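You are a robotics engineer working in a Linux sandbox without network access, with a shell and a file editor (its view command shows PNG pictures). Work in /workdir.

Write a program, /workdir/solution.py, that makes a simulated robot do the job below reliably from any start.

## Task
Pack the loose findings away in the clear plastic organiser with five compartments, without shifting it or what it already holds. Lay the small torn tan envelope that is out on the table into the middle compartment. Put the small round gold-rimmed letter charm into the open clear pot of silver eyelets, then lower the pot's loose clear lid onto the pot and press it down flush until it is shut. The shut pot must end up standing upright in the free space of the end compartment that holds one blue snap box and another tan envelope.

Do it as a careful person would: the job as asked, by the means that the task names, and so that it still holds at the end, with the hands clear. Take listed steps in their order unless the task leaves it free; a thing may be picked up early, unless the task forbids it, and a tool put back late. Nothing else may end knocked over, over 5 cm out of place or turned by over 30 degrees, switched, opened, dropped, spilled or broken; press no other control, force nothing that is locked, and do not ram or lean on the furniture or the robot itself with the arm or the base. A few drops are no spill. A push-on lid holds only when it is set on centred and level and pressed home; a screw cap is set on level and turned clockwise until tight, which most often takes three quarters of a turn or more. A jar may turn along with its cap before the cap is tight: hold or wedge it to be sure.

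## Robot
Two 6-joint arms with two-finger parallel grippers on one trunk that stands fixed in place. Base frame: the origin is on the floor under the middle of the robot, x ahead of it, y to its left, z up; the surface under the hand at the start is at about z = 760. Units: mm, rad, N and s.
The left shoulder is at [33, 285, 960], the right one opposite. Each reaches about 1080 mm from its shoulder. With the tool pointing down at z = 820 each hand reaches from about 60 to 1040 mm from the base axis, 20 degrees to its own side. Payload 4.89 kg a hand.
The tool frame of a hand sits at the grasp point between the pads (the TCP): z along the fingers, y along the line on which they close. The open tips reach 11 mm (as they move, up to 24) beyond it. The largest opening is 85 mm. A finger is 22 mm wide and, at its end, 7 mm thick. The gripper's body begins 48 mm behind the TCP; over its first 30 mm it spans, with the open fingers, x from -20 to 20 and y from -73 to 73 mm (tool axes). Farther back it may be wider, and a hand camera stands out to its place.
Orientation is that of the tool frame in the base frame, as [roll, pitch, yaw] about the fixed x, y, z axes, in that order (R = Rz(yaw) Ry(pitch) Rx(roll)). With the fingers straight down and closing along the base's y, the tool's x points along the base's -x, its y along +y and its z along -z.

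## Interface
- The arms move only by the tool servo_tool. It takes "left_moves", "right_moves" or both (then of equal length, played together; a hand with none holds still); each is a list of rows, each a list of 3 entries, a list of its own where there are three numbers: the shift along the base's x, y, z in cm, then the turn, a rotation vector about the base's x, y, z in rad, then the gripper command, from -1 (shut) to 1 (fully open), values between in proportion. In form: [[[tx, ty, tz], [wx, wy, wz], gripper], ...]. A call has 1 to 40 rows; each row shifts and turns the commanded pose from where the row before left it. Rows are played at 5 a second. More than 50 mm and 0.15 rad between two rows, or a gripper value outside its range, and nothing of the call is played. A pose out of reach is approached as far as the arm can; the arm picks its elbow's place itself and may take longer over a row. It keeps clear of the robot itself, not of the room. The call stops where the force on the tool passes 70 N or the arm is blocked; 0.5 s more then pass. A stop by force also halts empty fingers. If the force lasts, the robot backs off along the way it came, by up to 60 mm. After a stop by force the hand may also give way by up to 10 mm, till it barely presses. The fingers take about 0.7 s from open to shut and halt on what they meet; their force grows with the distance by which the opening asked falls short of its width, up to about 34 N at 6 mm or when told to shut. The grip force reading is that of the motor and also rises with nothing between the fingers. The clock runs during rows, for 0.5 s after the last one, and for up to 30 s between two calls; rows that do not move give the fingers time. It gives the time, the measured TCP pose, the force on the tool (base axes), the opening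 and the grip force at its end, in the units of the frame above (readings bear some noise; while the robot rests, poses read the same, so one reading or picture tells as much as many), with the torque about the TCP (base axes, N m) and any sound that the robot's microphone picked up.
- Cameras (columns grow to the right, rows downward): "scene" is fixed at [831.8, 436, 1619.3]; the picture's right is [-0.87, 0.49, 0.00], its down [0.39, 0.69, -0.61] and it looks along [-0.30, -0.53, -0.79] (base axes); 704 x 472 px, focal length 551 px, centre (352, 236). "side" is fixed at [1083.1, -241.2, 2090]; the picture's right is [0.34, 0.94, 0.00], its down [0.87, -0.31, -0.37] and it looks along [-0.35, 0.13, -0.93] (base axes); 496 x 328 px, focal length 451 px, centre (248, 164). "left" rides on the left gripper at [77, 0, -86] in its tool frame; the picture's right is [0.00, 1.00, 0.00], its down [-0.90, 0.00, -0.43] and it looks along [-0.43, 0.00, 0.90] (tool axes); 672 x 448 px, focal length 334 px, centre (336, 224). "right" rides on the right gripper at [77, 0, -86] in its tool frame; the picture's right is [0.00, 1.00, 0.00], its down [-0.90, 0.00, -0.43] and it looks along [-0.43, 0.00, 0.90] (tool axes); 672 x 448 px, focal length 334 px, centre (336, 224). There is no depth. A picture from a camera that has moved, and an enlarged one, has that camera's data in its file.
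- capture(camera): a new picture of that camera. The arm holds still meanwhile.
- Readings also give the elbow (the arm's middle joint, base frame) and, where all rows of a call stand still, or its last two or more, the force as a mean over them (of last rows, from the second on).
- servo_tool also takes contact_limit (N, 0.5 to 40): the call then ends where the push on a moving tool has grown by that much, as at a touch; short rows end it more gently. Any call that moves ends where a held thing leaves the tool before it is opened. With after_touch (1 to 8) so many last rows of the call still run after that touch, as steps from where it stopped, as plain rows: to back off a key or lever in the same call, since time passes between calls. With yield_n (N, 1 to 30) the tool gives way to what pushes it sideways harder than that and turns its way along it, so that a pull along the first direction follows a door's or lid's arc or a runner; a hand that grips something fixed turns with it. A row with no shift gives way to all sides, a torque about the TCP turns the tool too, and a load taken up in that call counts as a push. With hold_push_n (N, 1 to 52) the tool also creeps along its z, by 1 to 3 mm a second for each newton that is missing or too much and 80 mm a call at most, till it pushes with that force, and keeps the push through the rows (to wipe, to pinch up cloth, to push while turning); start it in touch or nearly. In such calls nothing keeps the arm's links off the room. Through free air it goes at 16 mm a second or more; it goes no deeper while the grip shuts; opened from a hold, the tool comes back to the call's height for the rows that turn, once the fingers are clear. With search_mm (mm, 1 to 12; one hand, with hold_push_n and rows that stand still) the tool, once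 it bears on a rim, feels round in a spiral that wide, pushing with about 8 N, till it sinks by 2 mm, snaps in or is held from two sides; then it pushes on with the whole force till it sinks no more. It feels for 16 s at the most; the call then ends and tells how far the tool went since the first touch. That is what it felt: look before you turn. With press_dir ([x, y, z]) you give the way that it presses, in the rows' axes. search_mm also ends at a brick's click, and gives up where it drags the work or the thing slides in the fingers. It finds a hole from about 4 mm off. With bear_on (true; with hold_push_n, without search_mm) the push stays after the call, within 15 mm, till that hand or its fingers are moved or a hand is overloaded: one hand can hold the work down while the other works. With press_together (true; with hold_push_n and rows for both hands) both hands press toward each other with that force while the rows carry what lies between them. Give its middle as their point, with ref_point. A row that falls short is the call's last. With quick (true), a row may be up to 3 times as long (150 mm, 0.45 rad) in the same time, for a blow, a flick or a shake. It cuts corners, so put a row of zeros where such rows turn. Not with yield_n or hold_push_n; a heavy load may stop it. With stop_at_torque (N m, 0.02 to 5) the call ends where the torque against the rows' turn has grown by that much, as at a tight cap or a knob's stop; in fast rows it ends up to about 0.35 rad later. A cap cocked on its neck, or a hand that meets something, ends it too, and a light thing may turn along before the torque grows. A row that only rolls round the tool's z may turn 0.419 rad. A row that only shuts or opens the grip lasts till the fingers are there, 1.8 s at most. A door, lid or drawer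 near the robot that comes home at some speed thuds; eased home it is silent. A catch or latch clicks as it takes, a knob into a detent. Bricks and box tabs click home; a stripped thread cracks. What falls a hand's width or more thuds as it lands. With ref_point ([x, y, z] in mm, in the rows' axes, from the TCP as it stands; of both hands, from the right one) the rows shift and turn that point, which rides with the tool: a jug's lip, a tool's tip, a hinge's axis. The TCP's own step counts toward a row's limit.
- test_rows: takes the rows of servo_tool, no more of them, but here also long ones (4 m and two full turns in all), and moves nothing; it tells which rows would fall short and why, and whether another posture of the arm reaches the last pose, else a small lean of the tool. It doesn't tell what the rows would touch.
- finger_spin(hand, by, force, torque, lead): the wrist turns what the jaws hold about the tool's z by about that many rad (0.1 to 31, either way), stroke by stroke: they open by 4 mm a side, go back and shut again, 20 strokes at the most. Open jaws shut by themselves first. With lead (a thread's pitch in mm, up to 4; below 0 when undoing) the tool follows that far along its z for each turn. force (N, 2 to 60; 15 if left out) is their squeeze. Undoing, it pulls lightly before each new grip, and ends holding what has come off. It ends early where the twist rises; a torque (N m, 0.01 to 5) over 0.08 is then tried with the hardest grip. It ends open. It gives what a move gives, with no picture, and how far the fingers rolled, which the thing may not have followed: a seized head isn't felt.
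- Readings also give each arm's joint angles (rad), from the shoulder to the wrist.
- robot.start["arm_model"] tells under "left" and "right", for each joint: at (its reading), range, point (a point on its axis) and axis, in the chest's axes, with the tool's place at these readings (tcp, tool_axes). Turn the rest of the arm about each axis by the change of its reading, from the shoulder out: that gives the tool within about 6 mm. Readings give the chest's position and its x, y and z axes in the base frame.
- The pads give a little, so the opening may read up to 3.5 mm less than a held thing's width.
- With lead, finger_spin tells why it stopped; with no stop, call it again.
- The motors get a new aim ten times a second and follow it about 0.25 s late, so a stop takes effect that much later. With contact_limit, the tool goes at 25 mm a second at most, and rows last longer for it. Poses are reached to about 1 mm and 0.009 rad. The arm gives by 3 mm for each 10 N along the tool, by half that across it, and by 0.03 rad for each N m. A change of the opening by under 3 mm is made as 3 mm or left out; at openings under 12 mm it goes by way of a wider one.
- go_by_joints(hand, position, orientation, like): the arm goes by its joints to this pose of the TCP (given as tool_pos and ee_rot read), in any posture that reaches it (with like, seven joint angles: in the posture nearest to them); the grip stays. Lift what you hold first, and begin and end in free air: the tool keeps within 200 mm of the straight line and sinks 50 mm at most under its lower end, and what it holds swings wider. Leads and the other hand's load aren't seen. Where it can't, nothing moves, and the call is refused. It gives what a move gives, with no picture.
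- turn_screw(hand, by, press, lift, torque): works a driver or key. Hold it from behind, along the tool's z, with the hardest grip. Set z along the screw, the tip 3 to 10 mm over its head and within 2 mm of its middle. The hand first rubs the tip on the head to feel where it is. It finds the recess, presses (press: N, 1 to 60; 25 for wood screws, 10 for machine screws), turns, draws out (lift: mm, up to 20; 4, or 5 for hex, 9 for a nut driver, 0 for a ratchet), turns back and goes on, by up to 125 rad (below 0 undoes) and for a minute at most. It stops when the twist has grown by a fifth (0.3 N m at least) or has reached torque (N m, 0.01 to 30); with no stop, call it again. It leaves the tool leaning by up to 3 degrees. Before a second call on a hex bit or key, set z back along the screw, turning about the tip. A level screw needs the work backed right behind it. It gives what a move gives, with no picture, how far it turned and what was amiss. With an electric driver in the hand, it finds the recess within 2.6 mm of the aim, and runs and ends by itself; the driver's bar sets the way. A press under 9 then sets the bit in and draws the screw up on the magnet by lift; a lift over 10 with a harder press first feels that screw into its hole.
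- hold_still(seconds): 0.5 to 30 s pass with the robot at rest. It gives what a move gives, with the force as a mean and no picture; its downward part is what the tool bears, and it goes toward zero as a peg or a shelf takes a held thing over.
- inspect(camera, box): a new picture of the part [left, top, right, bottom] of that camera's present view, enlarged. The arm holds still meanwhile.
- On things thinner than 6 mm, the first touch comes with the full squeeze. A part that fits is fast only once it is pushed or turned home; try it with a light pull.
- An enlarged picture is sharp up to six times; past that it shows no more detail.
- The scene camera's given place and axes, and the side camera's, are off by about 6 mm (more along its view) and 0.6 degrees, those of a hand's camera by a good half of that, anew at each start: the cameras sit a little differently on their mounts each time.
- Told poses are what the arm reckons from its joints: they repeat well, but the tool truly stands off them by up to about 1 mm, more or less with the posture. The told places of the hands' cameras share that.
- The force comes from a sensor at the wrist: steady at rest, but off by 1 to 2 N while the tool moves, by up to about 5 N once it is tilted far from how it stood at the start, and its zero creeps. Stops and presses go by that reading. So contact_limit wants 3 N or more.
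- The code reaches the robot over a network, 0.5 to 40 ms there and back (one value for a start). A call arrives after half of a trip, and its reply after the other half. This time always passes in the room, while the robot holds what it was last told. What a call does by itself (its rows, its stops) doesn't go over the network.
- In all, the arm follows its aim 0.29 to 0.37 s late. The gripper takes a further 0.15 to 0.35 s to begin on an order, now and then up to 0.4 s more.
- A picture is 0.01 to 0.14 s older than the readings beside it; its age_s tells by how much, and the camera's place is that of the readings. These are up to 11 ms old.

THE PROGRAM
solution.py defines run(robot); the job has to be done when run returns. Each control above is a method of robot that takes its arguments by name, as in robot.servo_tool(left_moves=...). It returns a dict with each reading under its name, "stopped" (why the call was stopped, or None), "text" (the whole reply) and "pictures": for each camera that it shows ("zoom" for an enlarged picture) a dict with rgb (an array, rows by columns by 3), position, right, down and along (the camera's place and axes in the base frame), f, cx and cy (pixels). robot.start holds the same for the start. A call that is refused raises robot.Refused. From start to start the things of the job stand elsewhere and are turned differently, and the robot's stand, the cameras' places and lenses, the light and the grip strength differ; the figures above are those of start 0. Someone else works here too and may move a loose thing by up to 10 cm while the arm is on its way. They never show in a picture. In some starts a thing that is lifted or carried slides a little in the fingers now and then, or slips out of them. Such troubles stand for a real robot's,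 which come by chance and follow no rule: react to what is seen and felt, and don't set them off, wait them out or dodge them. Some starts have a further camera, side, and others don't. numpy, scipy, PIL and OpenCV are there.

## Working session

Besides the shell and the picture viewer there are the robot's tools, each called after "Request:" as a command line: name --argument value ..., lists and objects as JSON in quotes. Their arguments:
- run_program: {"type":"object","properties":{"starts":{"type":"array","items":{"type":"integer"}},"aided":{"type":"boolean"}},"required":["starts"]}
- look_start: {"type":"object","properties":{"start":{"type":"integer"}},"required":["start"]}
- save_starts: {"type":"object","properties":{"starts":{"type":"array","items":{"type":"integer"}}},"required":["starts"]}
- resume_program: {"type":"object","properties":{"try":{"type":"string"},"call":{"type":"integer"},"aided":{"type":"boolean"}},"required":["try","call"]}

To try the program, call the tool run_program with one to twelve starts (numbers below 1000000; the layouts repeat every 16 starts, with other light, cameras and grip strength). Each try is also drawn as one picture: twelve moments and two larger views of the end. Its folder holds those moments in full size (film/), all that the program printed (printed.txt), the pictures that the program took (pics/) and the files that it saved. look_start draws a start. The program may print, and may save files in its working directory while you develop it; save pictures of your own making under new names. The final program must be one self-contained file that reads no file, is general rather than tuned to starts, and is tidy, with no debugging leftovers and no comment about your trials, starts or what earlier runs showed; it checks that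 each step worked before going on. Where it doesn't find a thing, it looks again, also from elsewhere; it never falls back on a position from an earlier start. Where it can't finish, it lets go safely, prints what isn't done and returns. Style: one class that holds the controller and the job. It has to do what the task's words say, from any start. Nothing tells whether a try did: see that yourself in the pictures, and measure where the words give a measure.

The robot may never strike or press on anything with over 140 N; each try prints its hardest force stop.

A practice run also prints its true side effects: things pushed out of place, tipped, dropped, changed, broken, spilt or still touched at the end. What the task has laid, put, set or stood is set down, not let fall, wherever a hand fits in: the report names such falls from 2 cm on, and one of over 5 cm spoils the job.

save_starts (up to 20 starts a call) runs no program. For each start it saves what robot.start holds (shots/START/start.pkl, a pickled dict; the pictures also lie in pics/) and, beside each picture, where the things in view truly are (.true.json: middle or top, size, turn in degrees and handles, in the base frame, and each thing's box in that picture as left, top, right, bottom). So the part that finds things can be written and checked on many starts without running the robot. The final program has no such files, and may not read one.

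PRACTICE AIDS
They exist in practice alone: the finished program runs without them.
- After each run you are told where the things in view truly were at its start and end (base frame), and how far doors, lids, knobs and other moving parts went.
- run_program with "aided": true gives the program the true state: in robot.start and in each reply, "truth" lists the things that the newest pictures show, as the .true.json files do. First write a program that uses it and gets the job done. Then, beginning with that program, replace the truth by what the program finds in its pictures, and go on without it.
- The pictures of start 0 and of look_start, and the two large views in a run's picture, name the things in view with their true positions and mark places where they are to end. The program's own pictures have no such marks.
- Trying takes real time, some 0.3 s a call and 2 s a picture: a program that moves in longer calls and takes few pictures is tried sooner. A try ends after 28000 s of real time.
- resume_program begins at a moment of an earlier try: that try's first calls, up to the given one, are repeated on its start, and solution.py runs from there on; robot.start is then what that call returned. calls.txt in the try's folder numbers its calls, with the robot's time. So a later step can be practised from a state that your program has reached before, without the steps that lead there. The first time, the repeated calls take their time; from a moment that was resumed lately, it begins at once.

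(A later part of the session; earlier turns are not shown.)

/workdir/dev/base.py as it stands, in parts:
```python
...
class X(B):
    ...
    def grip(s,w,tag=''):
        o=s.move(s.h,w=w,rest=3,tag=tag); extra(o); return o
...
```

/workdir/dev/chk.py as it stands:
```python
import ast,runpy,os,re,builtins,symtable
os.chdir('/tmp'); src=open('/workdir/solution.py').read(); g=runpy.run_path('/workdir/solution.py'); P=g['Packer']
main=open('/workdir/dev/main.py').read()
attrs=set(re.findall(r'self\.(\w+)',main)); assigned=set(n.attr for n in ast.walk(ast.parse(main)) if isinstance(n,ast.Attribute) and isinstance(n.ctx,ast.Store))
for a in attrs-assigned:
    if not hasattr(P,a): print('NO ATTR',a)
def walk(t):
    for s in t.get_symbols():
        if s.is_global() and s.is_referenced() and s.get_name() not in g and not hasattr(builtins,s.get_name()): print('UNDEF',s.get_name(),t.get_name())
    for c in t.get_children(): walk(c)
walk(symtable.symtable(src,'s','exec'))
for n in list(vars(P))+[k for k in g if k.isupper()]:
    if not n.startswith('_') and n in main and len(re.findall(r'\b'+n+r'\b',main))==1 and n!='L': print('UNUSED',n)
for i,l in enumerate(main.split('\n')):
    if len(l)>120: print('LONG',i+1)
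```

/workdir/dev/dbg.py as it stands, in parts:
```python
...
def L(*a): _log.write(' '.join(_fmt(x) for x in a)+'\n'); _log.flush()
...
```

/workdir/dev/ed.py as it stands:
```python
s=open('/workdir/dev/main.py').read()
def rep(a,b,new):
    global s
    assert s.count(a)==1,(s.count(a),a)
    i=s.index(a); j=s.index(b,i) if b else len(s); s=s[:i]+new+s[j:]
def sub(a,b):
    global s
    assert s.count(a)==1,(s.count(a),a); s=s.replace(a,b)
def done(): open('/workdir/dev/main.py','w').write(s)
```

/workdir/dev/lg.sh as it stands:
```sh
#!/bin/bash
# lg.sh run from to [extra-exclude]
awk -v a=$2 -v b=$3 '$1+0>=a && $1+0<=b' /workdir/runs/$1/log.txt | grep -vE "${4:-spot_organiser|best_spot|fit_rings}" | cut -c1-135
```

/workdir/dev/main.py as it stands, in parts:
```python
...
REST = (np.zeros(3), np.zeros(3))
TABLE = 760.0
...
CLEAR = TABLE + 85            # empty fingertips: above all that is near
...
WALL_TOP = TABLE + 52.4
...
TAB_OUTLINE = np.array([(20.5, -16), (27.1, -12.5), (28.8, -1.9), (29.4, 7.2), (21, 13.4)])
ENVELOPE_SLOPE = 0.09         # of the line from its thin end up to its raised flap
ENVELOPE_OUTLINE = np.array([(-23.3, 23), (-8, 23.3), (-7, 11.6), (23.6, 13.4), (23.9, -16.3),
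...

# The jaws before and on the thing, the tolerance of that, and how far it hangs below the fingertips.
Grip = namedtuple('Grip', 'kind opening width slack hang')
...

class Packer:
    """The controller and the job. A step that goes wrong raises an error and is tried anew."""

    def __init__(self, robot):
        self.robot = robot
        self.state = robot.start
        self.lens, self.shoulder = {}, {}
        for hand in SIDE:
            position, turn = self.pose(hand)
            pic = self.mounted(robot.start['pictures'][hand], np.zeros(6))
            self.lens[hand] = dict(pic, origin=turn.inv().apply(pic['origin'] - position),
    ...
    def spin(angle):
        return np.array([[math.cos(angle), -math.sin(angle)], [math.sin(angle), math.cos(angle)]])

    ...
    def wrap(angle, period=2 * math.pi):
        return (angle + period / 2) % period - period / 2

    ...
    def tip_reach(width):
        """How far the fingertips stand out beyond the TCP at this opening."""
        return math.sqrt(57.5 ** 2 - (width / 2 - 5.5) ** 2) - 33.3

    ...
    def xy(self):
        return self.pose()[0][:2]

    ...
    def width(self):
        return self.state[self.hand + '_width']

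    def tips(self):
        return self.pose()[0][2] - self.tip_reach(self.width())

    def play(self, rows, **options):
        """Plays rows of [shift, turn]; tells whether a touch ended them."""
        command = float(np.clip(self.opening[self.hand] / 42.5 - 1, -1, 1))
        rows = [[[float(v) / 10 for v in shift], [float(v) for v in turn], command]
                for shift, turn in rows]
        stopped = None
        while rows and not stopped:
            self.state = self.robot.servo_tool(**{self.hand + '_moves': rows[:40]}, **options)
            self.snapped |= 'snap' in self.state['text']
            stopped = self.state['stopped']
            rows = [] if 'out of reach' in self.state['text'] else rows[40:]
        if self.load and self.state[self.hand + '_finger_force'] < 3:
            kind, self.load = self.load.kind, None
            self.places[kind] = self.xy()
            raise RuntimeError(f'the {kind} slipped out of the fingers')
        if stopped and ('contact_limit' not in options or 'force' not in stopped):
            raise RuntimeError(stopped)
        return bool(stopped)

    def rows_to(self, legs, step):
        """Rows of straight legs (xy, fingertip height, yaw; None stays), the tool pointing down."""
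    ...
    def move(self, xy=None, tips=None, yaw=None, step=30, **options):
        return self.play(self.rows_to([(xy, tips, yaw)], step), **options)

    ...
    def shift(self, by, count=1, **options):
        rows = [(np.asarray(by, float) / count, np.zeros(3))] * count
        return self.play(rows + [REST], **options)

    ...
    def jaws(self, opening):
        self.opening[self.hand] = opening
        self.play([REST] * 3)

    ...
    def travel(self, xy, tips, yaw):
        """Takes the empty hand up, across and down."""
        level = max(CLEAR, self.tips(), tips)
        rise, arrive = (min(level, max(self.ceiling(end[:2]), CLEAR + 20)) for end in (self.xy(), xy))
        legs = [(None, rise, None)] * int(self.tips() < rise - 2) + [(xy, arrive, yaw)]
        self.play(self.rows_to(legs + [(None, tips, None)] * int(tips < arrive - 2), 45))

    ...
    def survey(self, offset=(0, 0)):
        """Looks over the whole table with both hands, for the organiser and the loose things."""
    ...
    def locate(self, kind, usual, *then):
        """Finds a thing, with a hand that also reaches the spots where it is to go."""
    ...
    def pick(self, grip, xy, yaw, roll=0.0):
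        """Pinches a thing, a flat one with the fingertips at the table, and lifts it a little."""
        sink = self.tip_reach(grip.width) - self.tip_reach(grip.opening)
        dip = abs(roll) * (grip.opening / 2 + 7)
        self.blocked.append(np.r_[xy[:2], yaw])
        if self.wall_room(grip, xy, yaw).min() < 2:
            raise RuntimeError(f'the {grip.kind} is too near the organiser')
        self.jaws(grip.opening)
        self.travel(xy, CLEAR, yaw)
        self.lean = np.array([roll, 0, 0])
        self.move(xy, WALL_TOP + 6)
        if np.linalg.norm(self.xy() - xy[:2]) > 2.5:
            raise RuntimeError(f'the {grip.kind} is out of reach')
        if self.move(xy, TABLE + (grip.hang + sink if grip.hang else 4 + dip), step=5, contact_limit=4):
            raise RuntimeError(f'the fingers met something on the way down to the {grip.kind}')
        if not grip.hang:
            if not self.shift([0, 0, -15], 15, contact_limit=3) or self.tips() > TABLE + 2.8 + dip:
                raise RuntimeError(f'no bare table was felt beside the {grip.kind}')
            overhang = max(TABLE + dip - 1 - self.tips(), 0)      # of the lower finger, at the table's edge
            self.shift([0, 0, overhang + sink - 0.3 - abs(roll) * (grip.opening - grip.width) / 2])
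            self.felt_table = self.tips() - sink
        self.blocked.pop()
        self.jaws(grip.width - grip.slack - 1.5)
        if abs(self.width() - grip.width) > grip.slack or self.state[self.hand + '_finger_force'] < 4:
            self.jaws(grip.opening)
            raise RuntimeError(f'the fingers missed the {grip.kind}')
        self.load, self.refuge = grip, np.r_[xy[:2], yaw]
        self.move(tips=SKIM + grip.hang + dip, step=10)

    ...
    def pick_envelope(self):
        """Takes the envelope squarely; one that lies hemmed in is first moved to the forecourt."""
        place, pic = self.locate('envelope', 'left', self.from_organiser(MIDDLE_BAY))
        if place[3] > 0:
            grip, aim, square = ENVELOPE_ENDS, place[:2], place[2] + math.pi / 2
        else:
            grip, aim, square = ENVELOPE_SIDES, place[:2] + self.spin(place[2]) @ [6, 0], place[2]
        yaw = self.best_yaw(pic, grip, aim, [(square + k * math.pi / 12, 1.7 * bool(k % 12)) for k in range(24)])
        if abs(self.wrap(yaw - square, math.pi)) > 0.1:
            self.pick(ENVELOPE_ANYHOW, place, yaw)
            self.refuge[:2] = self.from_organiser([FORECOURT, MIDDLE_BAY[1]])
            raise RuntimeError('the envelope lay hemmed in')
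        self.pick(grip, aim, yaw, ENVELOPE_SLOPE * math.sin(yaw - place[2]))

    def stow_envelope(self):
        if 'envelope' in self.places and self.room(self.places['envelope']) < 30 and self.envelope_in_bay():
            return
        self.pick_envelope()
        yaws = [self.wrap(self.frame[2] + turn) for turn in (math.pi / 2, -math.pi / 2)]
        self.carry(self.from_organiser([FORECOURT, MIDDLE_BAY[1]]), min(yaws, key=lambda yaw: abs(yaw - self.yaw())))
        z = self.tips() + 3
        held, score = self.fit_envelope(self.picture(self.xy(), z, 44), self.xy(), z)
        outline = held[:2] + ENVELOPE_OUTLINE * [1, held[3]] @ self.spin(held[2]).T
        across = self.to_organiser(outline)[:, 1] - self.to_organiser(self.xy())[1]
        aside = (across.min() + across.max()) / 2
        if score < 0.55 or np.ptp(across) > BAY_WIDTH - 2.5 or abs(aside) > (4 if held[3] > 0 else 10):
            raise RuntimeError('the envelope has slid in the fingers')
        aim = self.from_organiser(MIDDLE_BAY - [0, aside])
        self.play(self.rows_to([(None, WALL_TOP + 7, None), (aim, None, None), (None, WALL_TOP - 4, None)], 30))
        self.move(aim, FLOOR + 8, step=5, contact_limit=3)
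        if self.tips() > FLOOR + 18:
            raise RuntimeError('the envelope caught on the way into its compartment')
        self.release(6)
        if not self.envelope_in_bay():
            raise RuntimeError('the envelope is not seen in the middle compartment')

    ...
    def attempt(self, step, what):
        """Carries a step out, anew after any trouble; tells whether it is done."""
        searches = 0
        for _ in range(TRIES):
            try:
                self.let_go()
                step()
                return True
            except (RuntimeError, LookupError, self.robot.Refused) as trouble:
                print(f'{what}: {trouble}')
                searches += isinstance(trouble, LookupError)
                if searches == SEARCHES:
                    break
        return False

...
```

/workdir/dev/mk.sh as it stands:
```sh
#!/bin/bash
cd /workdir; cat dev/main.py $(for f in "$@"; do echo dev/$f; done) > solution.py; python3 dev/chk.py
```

```bash
cd /workdir && cat > dev/x1.py <<'E'

def rawplay(p,rows,**o):
    c=float(np.clip(p.opening[p.hand]/42.5-1,-1,1))
    p.state=p.robot.servo_tool(**{p.hand+'_moves':[[[float(v)/10 for v in s],[float(v) for v in t],c] for s,t in rows]},**o)
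    return p.state['stopped']
def trial(p,home,roll,target,two,press):
    place,pic=p.locate('envelope','left')
    face=place[3]
    if face>0: aim,sq,op,w=place[:2],place[2]+math.pi/2,60,46
    else: aim,sq,op,w,roll,target=place[:2]+p.spin(place[2])@[6,0],place[2],44,29,0,target-17
    yaw=p.wrap(sq,math.pi); roll*=math.sin(yaw-place[2])
    sink=p.tip_reach(w)-p.tip_reach(op); dip=abs(roll)*(op/2+7)
    p.opening[p.hand]=op; p.travel(aim,CLEAR,yaw); p.lean=np.array([roll,0,0]); p.move(aim,TABLE+20); p.move(aim,TABLE+3+dip,step=8)
    p.shift([0,0,-8],8,contact_limit=3); t0=p.tips()
    p.shift([0,0,sink-press-abs(roll)*(op-w)/2])
    if two: p.opening[p.hand]=w+4; rawplay(p,[REST]*2)
    p.opening[p.hand]=target; st=rawplay(p,[REST]*3)
    info=[p.width(),p.state['left_finger_force'],p.state['left_force'][2],p.tips()-t0]; c0=p.state['clock']; res='ok'
    if st: res='pop'
    elif rawplay(p,[([0,0,6],np.zeros(3))]*2+[REST]*2): res='lift'
    else:
        d=np.r_[np.clip(home-p.xy(),-20,20),0]/4; s=-np.sign(yaw)
        leg=lambda k:[(np.array([0,8*k,1.5*k])+d*0.5,[0,0,0.08*k*s])]*4+[REST]
        for k in range(3):
            if rawplay(p,leg(1)+leg(-1)+(leg(1)+leg(-1) if k else [])): res=f'late{p.state["clock"]-c0:.0f}'; break
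            d*=0
    tr=''
    if res=='ok':
        for t in p.robot.capture(camera='left').get('truth',[]):
            if t['name']=='torn envelope':
                tr=f"dz {t['centre'][2]-p.tips():.1f} t{t['tilt']} w {p.width():.1f} {p.state['left_finger_force']:.1f}"
                if t['centre'][2]<768: res='none'
    p.move(tips=t0+1.5,step=6); p.places['envelope']=p.xy(); p.opening[p.hand]=op; rawplay(p,[REST]*3); p.lean=np.zeros(3)
    return face,res,*info,tr
V=[(0.09,42,0,0.3),(0.09,44,1,0.6),(0.04,44,1,0.6),(0.14,44,1,0.6),(0.04,42,0,0.6),(0.14,42,0,0.6)]
def run(robot):
    p=Packer(robot); p.survey(); home=p.locate('envelope','left')[0][:2]; home=np.array([max(home[0],520),home[1]])
    for k in range(24):
        try: L('TRIAL',k%len(V),*trial(p,home,*V[k%len(V)]))
        except (RuntimeError,LookupError) as e:
            L('ERR',str(e)); p.lean=np.zeros(3); p.jaws(60)
            if isinstance(e,LookupError): break
E
cat > dev/tr.py <<'E'
import sys,glob,collections
R=collections.defaultdict(list)
for f in sorted(glob.glob(f'/workdir/runs/{sys.argv[1]}*/log.txt')):
    s=f.split('start')[1].split('/')[0]
    for l in open(f):
        w=l.split()
        if w[0]=='TRIAL': R[(w[2][0]=='-',w[1])].append((s,w[3],[float(x) for x in w[4:8]],w[8:]))
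        if w[0]=='ERR': print(s,l[:80].strip())
import numpy as np
for k in sorted(R):
    v=R[k]; ok=[x for x in v if x[1]=='ok']
    print('over' if k[0] else 'up',k[1],f'{len(ok)}/{len(v)}','mean w,f,F,dz',np.mean([x[2] for x in v],0).round(1),'end dz',np.mean([float(x[3][1]) for x in ok]).round(1) if ok else '',' '.join(f'{x[0]}:{x[1]}' for x in v if x[1]!='ok'))
E
dev/mk.sh dbg.py x1.py
```

```text
(no output)
```

Request:
run_program --starts '[0,10,12,14,8]' --aided true

```text
start 0: the program ran to its end; ended at 680 s after 399 calls; force stops 0; side effects: none; picture: runs/037_start0/film.png
truly, at the start (base frame, mm): torn envelope middle [640.0, 207.0, 765.0], turned -179.0 degrees; organiser third bay top [848.0, 49.0, 762.0], turned -90.0 degrees; letter charm middle [665.0, -416.0, 761.0], turned 137.0 degrees; eyelet pot middle [651.0, -109.0, 773.0], turned 40.0 degrees; organiser fifth bay top [848.0, -59.0, 762.0], turned -90.0 degrees; setting mat middle [830.0, -285.0, 761.0], turned -89.0 degrees; gem jar lid middle [779.0, 103.0, 782.0], turned -90.0 degrees; brass button middle [786.0, 175.0, 774.0], turned -70.0 degrees; navy button middle [787.0, 161.0, 774.0], turned -70.0 degrees; eyelet pot lid middle [653.0, -30.0, 762.0], turned -90.0 degrees; purple gem jar middle [792.0, 103.0, 782.0], turned -90.0 degrees
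truly, at the end (base frame, mm): torn envelope middle [637.0, 200.0, 765.0], turned 161.0 degrees; organiser third bay top [848.0, 49.0, 762.0], turned -90.0 degrees; letter charm middle [665.0, -416.0, 761.0], turned 137.0 degrees; eyelet pot middle [651.0, -109.0, 773.0], turned 40.0 degrees; organiser fifth bay top [848.0, -59.0, 762.0], turned -90.0 degrees; brass button middle [786.0, 175.0, 774.0], turned -70.0 degrees; navy button middle [787.0, 161.0, 774.0], turned -70.0 degrees; brad box middle [799.0, 162.0, 767.0], turned -90.0 degrees; gem jar lid middle [779.0, 103.0, 782.0], turned -90.0 degrees; cream button middle [811.0, 162.0, 774.0], turned -70.0 degrees; purple gem jar middle [792.0, 103.0, 782.0], turned -90.0 degrees; topaz gem jar middle [812.0, 103.0, 782.0], turned -90.0 degrees; amber gem jar middle [832.0, 103.0, 782.0], turned -90.0 degrees; ribbon slide middle [807.0, 48.0, 763.0], turned -90.0 degrees; eyelet pot lid middle [653.0, -30.0, 762.0], turned -90.0 degrees; mauve gem jar middle [852.0, 103.0, 782.0], turned -90.0 degrees
truly, parts that move: yellow setter grip slides from 0 (shut) to 40 (open) mm: -0 at the start, -0 to -0 on the way, -0 at the end; teal setter grip slides from 0 (shut) to 40 (open) mm: -0 at the start, -0 to -0 on the way, -0 at the end

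start 10: the program ran to its end; ended at 647 s after 393 calls; force stops 0; side effects: none; picture: runs/037_start10/film.png
truly, at the start (base frame, mm): torn envelope middle [600.0, 350.0, 765.0], turned -121.0 degrees; organiser third bay top [848.0, 99.0, 762.0], turned -90.0 degrees; letter charm middle [815.0, -83.0, 761.0], turned -112.0 degrees; eyelet pot middle [589.0, -313.0, 773.0], turned -18.0 degrees; organiser fifth bay top [848.0, -9.0, 762.0], turned -90.0 degrees; gem jar lid middle [779.0, 153.0, 782.0], turned -90.0 degrees; eyelet pot lid middle [653.0, 20.0, 762.0], turned -90.0 degrees; purple gem jar middle [792.0, 153.0, 782.0], turned -90.0 degrees; brass button middle [786.0, 225.0, 774.0], turned -70.0 degrees; topaz gem jar middle [812.0, 153.0, 782.0], turned -90.0 degrees; brad box middle [800.0, 212.0, 767.0], turned -90.0 degrees; cream button middle [811.0, 212.0, 774.0], turned -70.0 degrees; maroon button middle [810.0, 231.0, 774.0], turned -70.0 degrees; amber gem jar middle [832.0, 153.0, 782.0], turned -90.0 degrees; ribbon slide middle [807.0, 98.0, 763.0], turned -90.0 degrees; black button middle [821.0, 231.0, 773.0], turned -70.0 degrees
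truly, at the end (base frame, mm): torn envelope middle [600.0, 345.0, 765.0], turned -157.0 degrees; organiser third bay top [848.0, 99.0, 762.0], turned -90.0 degrees; letter charm middle [815.0, -83.0, 761.0], turned -112.0 degrees; eyelet pot middle [589.0, -313.0, 773.0], turned -18.0 degrees; organiser fifth bay top [848.0, -9.0, 762.0], turned -90.0 degrees; brass button middle [786.0, 225.0, 774.0], turned -70.0 degrees; maroon button middle [810.0, 231.0, 774.0], turned -70.0 degrees; brad box middle [800.0, 212.0, 767.0], turned -90.0 degrees; cream button middle [811.0, 212.0, 774.0], turned -70.0 degrees; gem jar lid middle [779.0, 153.0, 782.0], turned -90.0 degrees; purple gem jar middle [792.0, 153.0, 782.0], turned -90.0 degrees; topaz gem jar middle [812.0, 153.0, 782.0], turned -90.0 degrees; amber gem jar middle [832.0, 153.0, 782.0], turned -90.0 degrees; leaf charm packet middle [875.0, 211.0, 768.0], turned -90.0 degrees; seed bead bag middle [884.0, 212.0, 788.0], turned -90.0 degrees; mauve gem jar middle [852.0, 153.0, 782.0], turned -90.0 degrees
truly, parts that move: teal setter grip slides from 0 (shut) to 40 (open) mm: -0 at the start, -0 to -0 on the way, -0 at the end; yellow setter grip slides from 0 (shut) to 40 (open) mm: -0 at the start, -0 to -0 on the way, -0 at the end; press lever turns from -48 (shut) to 1 (open) degrees: -48 at the start, -48 to -48 on the way, -48 at the end

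start 12: the program ran to its end; ended at 665 s after 396 calls; force stops 0; side effects: none; picture: runs/037_start12/film.png
truly, at the start (base frame, mm): torn envelope middle [570.0, 227.0, 765.0], turned -16.0 degrees; organiser third bay top [798.0, 99.0, 762.0], turned -90.0 degrees; letter charm middle [545.0, 11.0, 761.0], turned 77.0 degrees; eyelet pot middle [506.0, 113.0, 773.0], turned -39.0 degrees; organiser fifth bay top [798.0, -9.0, 762.0], turned -90.0 degrees; setting mat middle [780.0, -235.0, 761.0], turned -89.0 degrees; press lever middle [851.0, 590.0, 902.0], turned to -48.0 degrees (shut -48.0, open 1.0); eyelet pot lid middle [603.0, 20.0, 762.0], turned -90.0 degrees; pewter flower snap box middle [805.0, -12.0, 773.0], turned -90.0 degrees; gold star snap box middle [757.0, 45.0, 773.0], turned -91.0 degrees; moonstone envelope middle [849.0, -11.0, 777.0], turned -90.0 degrees; bronze flower snap box middle [833.0, 45.0, 773.0], turned -90.0 degrees; black star snap box middle [863.0, 45.0, 790.0], turned -90.0 degrees; brass button middle [736.0, 225.0, 774.0], turned -70.0 degrees; maroon button middle [760.0, 231.0, 774.0], turned -70.0 degrees; tan leather blank middle [935.0, -175.0, 761.0], turned -77.0 degrees
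truly, at the end (base frame, mm): torn envelope middle [573.0, 233.0, 765.0], turned -17.0 degrees; organiser third bay top [798.0, 99.0, 762.0], turned -90.0 degrees; letter charm middle [545.0, 11.0, 761.0], turned 77.0 degrees; eyelet pot middle [506.0, 113.0, 773.0], turned -39.0 degrees; organiser fifth bay top [798.0, -9.0, 762.0], turned -90.0 degrees; brass button middle [736.0, 225.0, 774.0], turned -70.0 degrees; navy button middle [737.0, 211.0, 774.0], turned -70.0 degrees; gem jar lid middle [729.0, 153.0, 782.0], turned -90.0 degrees; brad box middle [750.0, 212.0, 767.0], turned -90.0 degrees; maroon button middle [760.0, 231.0, 774.0], turned -70.0 degrees; purple gem jar middle [742.0, 153.0, 782.0], turned -90.0 degrees; cream button middle [761.0, 212.0, 774.0], turned -70.0 degrees; topaz gem jar middle [762.0, 153.0, 782.0], turned -90.0 degrees; eyelet pot lid middle [603.0, 20.0, 762.0], turned -90.0 degrees; ribbon slide middle [757.0, 98.0, 763.0], turned -90.0 degrees; amber gem jar middle [782.0, 153.0, 782.0], turned -90.0 degrees
truly, parts that move: press lever turns from -48 (shut) to 1 (open) degrees: -48 at the start, -48 to -48 on the way, -48 at the end; yellow setter grip slides from 0 (shut) to 40 (open) mm: -0 at the start, -0 to -0 on the way, -0 at the end; teal setter grip slides from 0 (shut) to 40 (open) mm: -0 at the start, -0 to -0 on the way, -0 at the end; red setter grip slides from 0 (shut) to 40 (open) mm: -0 at the start, -0 to -0 on the way, -0 at the end; organiser lid turns from 0 (shut) to 144 (open) degrees: 144.1 at the start, 144.1 to 144.1 on the way, 144.1 at the end

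start 14: the program ran to its end; ended at 628 s after 388 calls; force stops 0; side effects: none; picture: runs/037_start14/film.png
truly, at the start (base frame, mm): torn envelope middle [715.0, 331.0, 765.0], turned -165.0 degrees; organiser third bay top [798.0, 99.0, 762.0], turned -90.0 degrees; letter charm middle [621.0, -172.0, 761.0], turned -3.0 degrees; eyelet pot middle [485.0, -260.0, 773.0], turned -25.0 degrees; organiser fifth bay top [798.0, -9.0, 762.0], turned -90.0 degrees; brass button middle [736.0, 225.0, 774.0], turned -70.0 degrees; green button middle [749.0, 232.0, 774.0], turned -70.0 degrees; maroon button middle [760.0, 231.0, 774.0], turned -70.0 degrees; navy button middle [737.0, 211.0, 774.0], turned -70.0 degrees; black button middle [771.0, 231.0, 773.0], turned -70.0 degrees; cream button middle [761.0, 212.0, 774.0], turned -70.0 degrees; brad box middle [750.0, 212.0, 767.0], turned -90.0 degrees; gem jar lid middle [729.0, 153.0, 782.0], turned -90.0 degrees; purple gem jar middle [742.0, 153.0, 782.0], turned -90.0 degrees; topaz gem jar middle [762.0, 153.0, 782.0], turned -90.0 degrees; seed bead bag middle [834.0, 212.0, 788.0], turned -90.0 degrees
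truly, at the end (base frame, mm): torn envelope middle [716.0, 352.0, 765.0], turned -166.0 degrees; organiser third bay top [798.0, 99.0, 762.0], turned -90.0 degrees; letter charm middle [621.0, -172.0, 761.0], turned -3.0 degrees; eyelet pot middle [485.0, -260.0, 773.0], turned -25.0 degrees; organiser fifth bay top [798.0, -9.0, 762.0], turned -90.0 degrees; green button middle [749.0, 232.0, 774.0], turned -70.0 degrees; maroon button middle [760.0, 231.0, 774.0], turned -70.0 degrees; brass button middle [736.0, 225.0, 774.0], turned -70.0 degrees; black button middle [771.0, 231.0, 773.0], turned -70.0 degrees; navy button middle [737.0, 211.0, 774.0], turned -70.0 degrees; brad box middle [750.0, 212.0, 767.0], turned -90.0 degrees; cream button middle [761.0, 212.0, 774.0], turned -70.0 degrees; leaf charm packet middle [825.0, 211.0, 768.0], turned -90.0 degrees; seed bead bag middle [834.0, 212.0, 788.0], turned -90.0 degrees; gem jar lid middle [729.0, 153.0, 782.0], turned -90.0 degrees; purple gem jar middle [742.0, 153.0, 782.0], turned -90.0 degrees
truly, parts that move: yellow setter grip slides from 0 (shut) to 40 (open) mm: -0 at the start, -0 to -0 on the way, -0 at the end; teal setter grip slides from 0 (shut) to 40 (open) mm: -0 at the start, -0 to -0 on the way, -0 at the end; red setter grip slides from 0 (shut) to 40 (open) mm: -0 at the start, -0 to -0 on the way, -0 at the end; organiser lid turns from 0 (shut) to 144 (open) degrees: 144.1 at the start, 144.1 to 144.1 on the way, 144.1 at the end; press lever turns from -48 (shut) to 1 (open) degrees: -48 at the start, -48 to -48 on the way, -48 at the end

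start 8: the program ran to its end; ended at 604 s after 386 calls; force stops 0; side effects: none; picture: runs/037_start8/film.png
truly, at the start (base frame, mm): torn envelope middle [529.0, 208.0, 765.0], turned 44.0 degrees; organiser third bay top [848.0, 99.0, 762.0], turned -90.0 degrees; letter charm middle [518.0, -346.0, 761.0], turned -103.0 degrees; eyelet pot middle [504.0, -19.0, 773.0], turned -177.0 degrees; organiser fifth bay top [848.0, -9.0, 762.0], turned -90.0 degrees; setting mat middle [830.0, -235.0, 761.0], turned -89.0 degrees; eyelet pot lid middle [653.0, 20.0, 762.0], turned -90.0 degrees; eyelet dish middle [850.0, -430.0, 772.0], turned -90.0 degrees; pewter flower snap box middle [855.0, -12.0, 773.0], turned -90.0 degrees; brass button middle [786.0, 225.0, 774.0], turned -70.0 degrees; gem jar lid middle [779.0, 153.0, 782.0], turned -90.0 degrees; purple gem jar middle [792.0, 153.0, 782.0], turned -90.0 degrees; maroon button middle [810.0, 231.0, 774.0], turned -70.0 degrees; brad box middle [800.0, 212.0, 767.0], turned -90.0 degrees; cream button middle [811.0, 212.0, 774.0], turned -70.0 degrees; gold star snap box middle [807.0, 45.0, 773.0], turned -91.0 degrees
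truly, at the end (base frame, mm): torn envelope middle [531.0, 238.0, 765.0], turned -10.0 degrees; organiser third bay top [848.0, 99.0, 762.0], turned -90.0 degrees; letter charm middle [518.0, -346.0, 761.0], turned -103.0 degrees; eyelet pot middle [504.0, -19.0, 773.0], turned -177.0 degrees; organiser fifth bay top [848.0, -9.0, 762.0], turned -90.0 degrees; eyelet pot lid middle [653.0, 20.0, 762.0], turned -90.0 degrees; brass button middle [786.0, 225.0, 774.0], turned -70.0 degrees; gem jar lid middle [779.0, 153.0, 782.0], turned -90.0 degrees; brad box middle [800.0, 212.0, 767.0], turned -90.0 degrees; purple gem jar middle [792.0, 153.0, 782.0], turned -90.0 degrees; maroon button middle [810.0, 231.0, 774.0], turned -70.0 degrees; black button middle [821.0, 231.0, 773.0], turned -70.0 degrees; topaz gem jar middle [812.0, 153.0, 782.0], turned -90.0 degrees; ribbon slide middle [807.0, 98.0, 763.0], turned -90.0 degrees; amber gem jar middle [832.0, 153.0, 782.0], turned -90.0 degrees; gold star snap box middle [807.0, 45.0, 773.0], turned -91.0 degrees
truly, parts that move: teal setter grip slides from 0 (shut) to 40 (open) mm: -0 at the start, -0 to -0 on the way, -0 at the end; yellow setter grip slides from 0 (shut) to 40 (open) mm: -0 at the start, -0 to -0 on the way, -0 at the end
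```

```bash
cd /workdir && python3 dev/tr.py 037
```

```text
10 ERR stopped in row 3 (left hand): the held thing left the tool; the commanded po
up 0 13/20 mean w,f,F,dz [46.3 12.6  2.5 -0.4] end dz 2.0 10:late4 10:late5 12:lift 14:late9 14:late5 8:late3 8:late7
up 1 13/20 mean w,f,F,dz [46.8  6.4  2.2 -0.7] end dz 2.2 10:late6 10:late3 14:late4 14:late8 8:late8 8:late8 8:late4
up 2 15/19 mean w,f,F,dz [46.6  6.1  2.  -0.1] end dz 3.5 14:late3 14:late6 8:late7 8:late7
up 3 0/20 mean w,f,F,dz [46.1  4.7  3.1 -0.5] end dz  0:lift 0:lift 0:lift 0:lift 10:lift 10:lift 10:lift 10:lift 12:lift 12:lift 12:lift 12:lift 14:lift 14:lift 14:lift 14:lift 8:lift 8:lift 8:lift 8:lift
up 4 10/20 mean w,f,F,dz [45.9 11.4  3.4  0.1] end dz 3.4 0:late8 10:lift 10:lift 12:late3 14:late9 14:late11 8:lift 8:lift 8:late7 8:late10
up 5 0/20 mean w,f,F,dz [44.6  7.9  4.7 -0.1] end dz  0:lift 0:lift 0:lift 0:lift 10:none 10:lift 10:lift 10:lift 12:lift 12:lift 12:lift 12:lift 14:lift 14:lift 14:lift 14:lift 8:lift 8:lift 8:lift 8:lift
```

```bash
cd /workdir
sed -i 's/^V=.*/V=[(0.065,44,1,0.6),(0.04,44,1,0.6),(0.065,45,1,0.6),(0.065,44,0,0.6),(0.015,44.5,1,0.6),(0.09,44,1,0.6)]/; s/for k in range(24)/for k in range(36)/' dev/x1.py && dev/mk.sh dbg.py x1.py
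```

```text
(no output)
```

Request:
run_program --starts '[0,12,13,18]' --aided true

```text
start 0: the program ran to its end; ended at 1086 s after 621 calls; force stops 0; side effects: none; picture: runs/038_start0/film.png
truly, at the start (base frame, mm): torn envelope middle [640.0, 207.0, 765.0], turned -179.0 degrees; organiser third bay top [848.0, 49.0, 762.0], turned -90.0 degrees; letter charm middle [665.0, -416.0, 761.0], turned 137.0 degrees; eyelet pot middle [651.0, -109.0, 773.0], turned 40.0 degrees; organiser fifth bay top [848.0, -59.0, 762.0], turned -90.0 degrees; setting mat middle [830.0, -285.0, 761.0], turned -89.0 degrees; gem jar lid middle [779.0, 103.0, 782.0], turned -90.0 degrees; brass button middle [786.0, 175.0, 774.0], turned -70.0 degrees; navy button middle [787.0, 161.0, 774.0], turned -70.0 degrees; eyelet pot lid middle [653.0, -30.0, 762.0], turned -90.0 degrees; purple gem jar middle [792.0, 103.0, 782.0], turned -90.0 degrees
truly, at the end (base frame, mm): torn envelope middle [641.0, 203.0, 765.0], turned -169.0 degrees; organiser third bay top [848.0, 49.0, 762.0], turned -90.0 degrees; letter charm middle [665.0, -416.0, 761.0], turned 137.0 degrees; eyelet pot middle [651.0, -109.0, 773.0], turned 40.0 degrees; organiser fifth bay top [848.0, -59.0, 762.0], turned -90.0 degrees; brass button middle [786.0, 175.0, 774.0], turned -70.0 degrees; navy button middle [787.0, 161.0, 774.0], turned -70.0 degrees; brad box middle [799.0, 162.0, 767.0], turned -90.0 degrees; gem jar lid middle [779.0, 103.0, 782.0], turned -90.0 degrees; cream button middle [811.0, 162.0, 774.0], turned -70.0 degrees; purple gem jar middle [792.0, 103.0, 782.0], turned -90.0 degrees; topaz gem jar middle [812.0, 103.0, 782.0], turned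 -90.0 degrees; amber gem jar middle [832.0, 103.0, 782.0], turned -90.0 degrees; ribbon slide middle [807.0, 48.0, 763.0], turned -90.0 degrees; eyelet pot lid middle [653.0, -30.0, 762.0], turned -90.0 degrees; mauve gem jar middle [852.0, 103.0, 782.0], turned -90.0 degrees
truly, parts that move: yellow setter grip slides from 0 (shut) to 40 (open) mm: -0 at the start, -0 to -0 on the way, -0 at the end; teal setter grip slides from 0 (shut) to 40 (open) mm: -0 at the start, -0 to -0 on the way, -0 at the end

start 12: the program ran to its end; ended at 1125 s after 643 calls; force stops 0; side effects: none; picture: runs/038_start12/film.png
truly, at the start (base frame, mm): torn envelope middle [570.0, 227.0, 765.0], turned -16.0 degrees; organiser third bay top [798.0, 99.0, 762.0], turned -90.0 degrees; letter charm middle [545.0, 11.0, 761.0], turned 77.0 degrees; eyelet pot middle [506.0, 113.0, 773.0], turned -39.0 degrees; organiser fifth bay top [798.0, -9.0, 762.0], turned -90.0 degrees; setting mat middle [780.0, -235.0, 761.0], turned -89.0 degrees; press lever middle [851.0, 590.0, 902.0], turned to -48.0 degrees (shut -48.0, open 1.0); eyelet pot lid middle [603.0, 20.0, 762.0], turned -90.0 degrees; pewter flower snap box middle [805.0, -12.0, 773.0], turned -90.0 degrees; gold star snap box middle [757.0, 45.0, 773.0], turned -91.0 degrees; moonstone envelope middle [849.0, -11.0, 777.0], turned -90.0 degrees; bronze flower snap box middle [833.0, 45.0, 773.0], turned -90.0 degrees; black star snap box middle [863.0, 45.0, 790.0], turned -90.0 degrees; brass button middle [736.0, 225.0, 774.0], turned -70.0 degrees; maroon button middle [760.0, 231.0, 774.0], turned -70.0 degrees; tan leather blank middle [935.0, -175.0, 761.0], turned -77.0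 degrees
truly, at the end (base frame, mm): torn envelope middle [571.0, 229.0, 765.0], turned -3.0 degrees; organiser third bay top [798.0, 99.0, 762.0], turned -90.0 degrees; letter charm middle [545.0, 11.0, 761.0], turned 77.0 degrees; eyelet pot middle [506.0, 113.0, 773.0], turned -39.0 degrees; organiser fifth bay top [798.0, -9.0, 762.0], turned -90.0 degrees; brass button middle [736.0, 225.0, 774.0], turned -70.0 degrees; navy button middle [737.0, 211.0, 774.0], turned -70.0 degrees; gem jar lid middle [729.0, 153.0, 782.0], turned -90.0 degrees; brad box middle [750.0, 212.0, 767.0], turned -90.0 degrees; maroon button middle [760.0, 231.0, 774.0], turned -70.0 degrees; purple gem jar middle [742.0, 153.0, 782.0], turned -90.0 degrees; cream button middle [761.0, 212.0, 774.0], turned -70.0 degrees; topaz gem jar middle [762.0, 153.0, 782.0], turned -90.0 degrees; eyelet pot lid middle [603.0, 20.0, 762.0], turned -90.0 degrees; ribbon slide middle [757.0, 98.0, 763.0], turned -90.0 degrees; amber gem jar middle [782.0, 153.0, 782.0], turned -90.0 degrees
truly, parts that move: press lever turns from -48 (shut) to 1 (open) degrees: -48 at the start, -48 to -48 on the way, -48 at the end; yellow setter grip slides from 0 (shut) to 40 (open) mm: -0 at the start, -0 to -0 on the way, -0 at the end; teal setter grip slides from 0 (shut) to 40 (open) mm: -0 at the start, -0 to -0 on the way, -0 at the end; red setter grip slides from 0 (shut) to 40 (open) mm: -0 at the start, -0 to -0 on the way, -0 at the end; organiser lid turns from 0 (shut) to 144 (open) degrees: 144.1 at the start, 144.1 to 144.1 on the way, 144.1 at the end

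start 13: the program ran to its end; ended at 1149 s after 642 calls; force stops 0; side effects: none; picture: runs/038_start13/film.png
truly, at the start (base frame, mm): torn envelope middle [476.0, -11.0, 765.0], turned 38.0 degrees; organiser third bay top [798.0, 99.0, 762.0], turned -90.0 degrees; letter charm middle [613.0, -314.0, 761.0], turned -83.0 degrees; eyelet pot middle [490.0, -186.0, 773.0], turned 70.0 degrees; organiser fifth bay top [798.0, -9.0, 762.0], turned -90.0 degrees; gem jar lid middle [729.0, 153.0, 782.0], turned -90.0 degrees; purple gem jar middle [742.0, 153.0, 782.0], turned -90.0 degrees; green button middle [749.0, 232.0, 774.0], turned -70.0 degrees; maroon button middle [760.0, 231.0, 774.0], turned -70.0 degrees; cream button middle [761.0, 212.0, 774.0], turned -70.0 degrees; topaz gem jar middle [762.0, 153.0, 782.0], turned -90.0 degrees; brad box middle [750.0, 212.0, 767.0], turned -90.0 degrees; black button middle [771.0, 231.0, 773.0], turned -70.0 degrees; amber gem jar middle [782.0, 153.0, 782.0], turned -90.0 degrees; eyelet pot lid middle [603.0, 20.0, 762.0], turned -90.0 degrees; eyelet dish middle [800.0, -430.0, 772.0], turned -90.0 degrees
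truly, at the end (base frame, mm): torn envelope middle [523.0, -10.0, 765.0], turned -7.0 degrees; organiser third bay top [798.0, 99.0, 762.0], turned -90.0 degrees; letter charm middle [613.0, -314.0, 761.0], turned -83.0 degrees; eyelet pot middle [490.0, -186.0, 773.0], turned 70.0 degrees; organiser fifth bay top [798.0, -9.0, 762.0], turned -90.0 degrees; eyelet pot lid middle [603.0, 20.0, 762.0], turned -90.0 degrees; gold star snap box middle [757.0, 45.0, 773.0], turned -91.0 degrees; ribbon slide middle [757.0, 98.0, 763.0], turned -90.0 degrees; gem jar lid middle [729.0, 153.0, 782.0], turned -90.0 degrees; pewter flower snap box middle [805.0, -12.0, 773.0], turned -90.0 degrees; purple gem jar middle [742.0, 153.0, 782.0], turned -90.0 degrees; topaz gem jar middle [762.0, 153.0, 782.0], turned -90.0 degrees; bead organiser middle [801.0, 100.0, 787.0], turned -90.0 degrees; bronze flower snap box middle [833.0, 45.0, 773.0], turned -90.0 degrees; amber gem jar middle [782.0, 153.0, 782.0], turned -90.0 degrees; brad box middle [750.0, 212.0, 767.0], turned -90.0 degrees
truly, parts that move: yellow setter grip slides from 0 (shut) to 40 (open) mm: -0 at the start, -0 to -0 on the way, -0 at the end; teal setter grip slides from 0 (shut) to 40 (open) mm: -0 at the start, -0 to -0 on the way, -0 at the end; red setter grip slides from 0 (shut) to 40 (open) mm: -0 at the start, -0 to -0 on the way, -0 at the end; organiser lid turns from 0 (shut) to 144 (open) degrees: 144.1 at the start, 144.1 to 144.1 on the way, 144.1 at the end

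start 18: the program ran to its end; ended at 1113 s after 639 calls; force stops 0; side effects: none; picture: runs/038_start18/film.png
truly, at the start (base frame, mm): torn envelope middle [482.0, 39.0, 765.0], turned 165.0 degrees; organiser third bay top [748.0, 49.0, 762.0], turned -90.0 degrees; letter charm middle [437.0, -176.0, 761.0], turned 97.0 degrees; eyelet pot middle [415.0, -224.0, 773.0], turned 90.0 degrees; organiser fifth bay top [748.0, -59.0, 762.0], turned -90.0 degrees; gem jar lid middle [679.0, 103.0, 782.0], turned -90.0 degrees; brass button middle [686.0, 175.0, 774.0], turned -70.0 degrees; navy button middle [687.0, 161.0, 774.0], turned -70.0 degrees; green button middle [699.0, 182.0, 774.0], turned -70.0 degrees; purple gem jar middle [692.0, 103.0, 782.0], turned -90.0 degrees; maroon button middle [710.0, 181.0, 774.0], turned -70.0 degrees; cream button middle [711.0, 162.0, 774.0], turned -70.0 degrees; brad box middle [699.0, 162.0, 767.0], turned -90.0 degrees; topaz gem jar middle [712.0, 103.0, 782.0], turned -90.0 degrees; black button middle [721.0, 181.0, 773.0], turned -70.0 degrees; amber gem jar middle [732.0, 103.0, 782.0], turned -90.0 degrees
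truly, at the end (base frame, mm): torn envelope middle [518.0, 37.0, 765.0], turned 167.0 degrees; organiser third bay top [748.0, 49.0, 762.0], turned -90.0 degrees; letter charm middle [437.0, -176.0, 761.0], turned 97.0 degrees; eyelet pot middle [415.0, -224.0, 773.0], turned 90.0 degrees; organiser fifth bay top [748.0, -59.0, 762.0], turned -90.0 degrees; eyelet pot lid middle [553.0, -30.0, 762.0], turned -90.0 degrees; gem jar lid middle [679.0, 103.0, 782.0], turned -90.0 degrees; ribbon slide middle [707.0, 48.0, 763.0], turned -90.0 degrees; gold star snap box middle [707.0, -5.0, 773.0], turned -91.0 degrees; purple gem jar middle [692.0, 103.0, 782.0], turned -90.0 degrees; topaz gem jar middle [712.0, 103.0, 782.0], turned -90.0 degrees; navy button middle [687.0, 161.0, 774.0], turned -70.0 degrees; brass button middle [686.0, 175.0, 774.0], turned -70.0 degrees; brad box middle [699.0, 162.0, 767.0], turned -90.0 degrees; amber gem jar middle [732.0, 103.0, 782.0], turned -90.0 degrees; cream button middle [711.0, 162.0, 774.0], turned -70.0 degrees
truly, parts that move: press lever turns from -48 (shut) to 1 (open) degrees: -48 at the start, -48 to -48 on the way, -48 at the end; yellow setter grip slides from 0 (shut) to 40 (open) mm: -0 at the start, -0 to -0 on the way, -0 at the end; organiser lid turns from 0 (shut) to 144 (open) degrees: 144.1 at the start, 144.1 to 144.1 on the way, 144.1 at the end; red setter grip slides from 0 (shut) to 40 (open) mm: -0 at the start, -0 to -0 on the way, -0 at the end; teal setter grip slides from 0 (shut) to 40 (open) mm: -0 at the start, -0 to -0 on the way, -0 at the end
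```

```bash
cd /workdir && python3 dev/tr.py 038
```

```text
0 ERR stopped in row 2 (left hand): the held thing left the tool; the commanded po
up 0 23/24 mean w,f,F,dz [46.7  6.8  2.2 -0.4] end dz 2.7 12:late3
up 1 24/24 mean w,f,F,dz [46.6  6.4  2.1 -0.3] end dz 3.3 
up 2 19/23 mean w,f,F,dz [47.3  4.   1.8 -0.3] end dz 2.8 0:late3 0:pop 0:pop 18:lift
up 3 23/24 mean w,f,F,dz [46.7  6.6  2.4 -0.4] end dz 2.9 12:late3
up 4 24/24 mean w,f,F,dz [46.5  5.1  2.4 -0. ] end dz 4.1 
up 5 22/24 mean w,f,F,dz [46.7  6.6  2.2 -0.5] end dz 2.1 0:lift 13:late3
```

```bash
cd /workdir && cat runs/03[78]*/log.txt | awk '$1=="TRIAL" && $4=="ok" && ($2==1||$2==2) {print $6; print $NF}' | sort -n | head -30 | tr '\n' ' '; echo; grep -h "jaws [0-9.]* ->" runs/03[46]*/log.txt | awk '$3>20 && ($9-$3)^2<1 {print $10}' | sort -n | uniq -c | tail -6 | tr -s ' \n' ' '; dev/lg.sh 036_start13 262 300;
```

```text
2.8 2.80 3.0 3.0 3.00 3.00 3.2 3.3 3.30 3.30 3.4 3.4 3.5 3.5 3.50 3.50 3.6 3.7 3.70 3.8 3.8 3.8 3.90 3.90 3.90 3.90 4.0 4.00 4.00 4.10 
262s carry lid [489.00 -186.60] 798.24
262s bring_over_pot -0.00 -> [488.90 -186.77]
262s held_lid -> ([490.46 -187.30 803.60 -0.005 -0.012] .) rel [1.46 -0.70 5.36]
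266s shift 5 -> False [480.20 -186.10] 786.24 w 47.90 19.30 F 1.50 
270s shift 5 -> True [491.80 -185.80] 786.44 w 47.90 17.20 F 1.50 
272s carry lid [521.40 -125.50] 797.44
277s jaws 54.90 -> None [521.50 -125.40] 762.34 w 55.30 0.10 F 0.90 
279s release -> None
280s locate pot right -> ([494.61 -186.82 nan] .)
280s check_pot -> ([494.61 -186.82 nan] .)
287s locate lid right [494.61 -186.82 nan] -> ([522.74 -126.47 0.000] .)
287s best_yaw lid [522.74 -126.47 0.000] -> 0.00
289s jaws 58 -> None [570.20 -125.40] 845.84 w 58.10 0.10 F 0.20 
296s shift 15 -> True [523.10 -126.00] 760.04 w 58.10 0.30 F 0.90 
297s shift -> False [523.00 -126.10] 761.54 w 58.10 0.00 F 0.50 
299s jaws 44.00 -> None [522.90 -125.90] 760.04 w 47.90 19.50 F 3.20 
300s pick lid [522.74 -126.47 0.000] 0.00 -> None
300s best_yaw pot [494.61 -186.82 nan] -> 0.20
```

```bash
cd /workdir && python3 - <<'E'
import sys; sys.path.insert(0,'dev')
from ed import *
sub("ENVELOPE_SLOPE = 0.09         # of the line from its thin end up to its raised flap","ENVELOPE_ROLL = 0.035         # of the hand: the finger at its thin end is lower than the one at its flap")
sub("ENVELOPE_SLOPE * math.sin","ENVELOPE_ROLL * math.sin")
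rep("# The jaws before and on the thing","\n\nclass Packer","""# The jaws before the grip, on the thing (within slack) and as asked; how far it hangs below the fingertips.
Grip = namedtuple('Grip', 'kind opening width slack squeeze hang')
ENVELOPE_ENDS = Grip('envelope', 60, 46.5, 2, 44, 0)
ENVELOPE_SIDES = Grip('envelope', 44, 29, 2.5, 26, 0)
ENVELOPE_ANYHOW = Grip('envelope', 70, 41, 11, 28, 0)
CHARM_RIM = Grip('charm', 28, 19, 2.5, 15, 0)
LID_RIM = Grip('lid', 58, 48, 2.5, 44, 0)
LID_ON_POT = Grip('lid', 72, 48, 2.5, 44, 23)
POT_TOP = Grip('pot', 58, 48, 2.5, 44, 18)
LEAST_GRIP = 2.0              # force of fingers that hold something
""")
sub("if self.load and self.state[self.hand + '_finger_force'] < 3:","if self.load and (not self.gripping() or 'left the tool' in (stopped or '')):")
sub("""    def tips(self):""","""    def gripping(self):
        return self.state[self.hand + '_finger_force'] > LEAST_GRIP

    def tips(self):""")
sub("""        self.jaws(grip.width - grip.slack - 1.5)
        if abs(self.width() - grip.width) > grip.slack or self.state[self.hand + '_finger_force'] < 4:
""","""        self.jaws(grip.width + 4)                 # so that the fingers meet it gently
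        self.jaws(grip.squeeze)
        if abs(self.width() - grip.width) > grip.slack or not self.gripping():
""")
sub("""            self.shift([0, 0, overhang + sink - 0.3 - abs(roll) * (grip.opening - grip.width) / 2])
            self.felt_table = self.tips() - sink
""","""            self.shift([0, 0, overhang + sink - 0.5 - abs(roll) * (grip.opening - grip.width) / 2])
            self.felt_table = self.tips() - sink
""")
sub("""        self.play(self.rows_to([(None, WALL_TOP + 7, None), (aim, None, None), (None, WALL_TOP - 4, None)], 30))
""","""        self.play(self.rows_to([(None, WALL_TOP + 5.5, None), (aim, None, None), (None, WALL_TOP - 5, None)], 30))
""")
sub("z = self.tips() + 3\n","z = self.tips() + 4\n")
done()
E
grep -n "felt_table" dev/main.py
```

```text
97:        self.felt_table = TABLE   # the table's height as that hand last felt it
704:            self.felt_table = self.tips() - sink
830:        self.move(self.bring_over_pot(self.yaw()), self.felt_table + POT_RIM + 2, step=5, contact_limit=3)
839:        lid, rim = self.level_lid()[0], self.felt_table + POT_RIM
```

```bash
cd /workdir && python3 - <<'E'
import sys; sys.path.insert(0,'dev')
from ed import *
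sub("WALL_TOP + 5.5, None)","WALL_TOP + 5, None)")
sub("(RuntimeError, LookupError, self.robot.Refused)","(RuntimeError, LookupError, ValueError, self.robot.Refused)")
done()
E
awk 'length>110{print NR": "$0}' dev/main.py
```

```text
201:         return Rotation.from_euler('z', yaw) * Rotation.from_rotvec(self.lean) * Rotation.from_euler('y', math.pi)
404:             score = cv2.matchTemplate(tan, np.float32(inside / inside.sum() - band / band.sum()), cv2.TM_CCORR)
427:         return np.array([np.vstack([way * (r + side) + [0, 0, z] for r, z in rings]) for side in (-0.9, 0, 0.9)])
437:                                            for x, y, z, slope in itertools.product(steps, steps, heights, slopes)]
442:                            method='Nelder-Mead', options=dict(initial_simplex=simplex, xatol=0.03, fatol=1e-3))
485:         classes = {name: cv2.blur(np.float32(part * in_view), (3, 3))[::2, ::2] for name, part in classes.items()}
515:                 found.append((line * edge, *(frame[:2] + self.spin(heading) @ [u / scale - within, v]), heading))
528:             self.travel(self.from_organiser([x, y]), TABLE + height, float(np.clip(heading + yaw, -MAX_YAW, MAX_YAW)))
532:                 self.frame = self.spot_organiser(pic, middle, 110, heading + np.radians(np.arange(-15, 16, 3)))[1]
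604:             score, frame = max((self.spot_organiser(*view, np.radians(np.arange(-180, 180, 10))) for view in views),
621:             middle, score = self.best_spot(self.look_down(xy, z, within + 30, yaw, tips=tips), kind, xy, z, within)
677:             tried = sum(np.linalg.norm(old[:2] - place[:2]) < 10 and abs(self.wrap(old[2] - yaw, math.pi)) < 0.15
733:         guess = np.r_[self.xy(), self.tips() + (SHUT_HEIGHT - self.load.hang if self.load.hang else LID_HEIGHT)]
790:         yaw = self.best_yaw(pic, grip, aim, [(square + k * math.pi / 12, 1.7 * bool(k % 12)) for k in range(24)])
802:         self.carry(self.from_organiser([FORECOURT, MIDDLE_BAY[1]]), min(yaws, key=lambda yaw: abs(yaw - self.yaw())))
811:         self.play(self.rows_to([(None, WALL_TOP + 5, None), (aim, None, None), (None, WALL_TOP - 5, None)], 30))
848:         self.play([([0, 0, 0.7], still)] + [(1.5 * ahead, still)] * 3 + [(0.4 * ahead, -tilt / 5)] * 5 + [REST],
```

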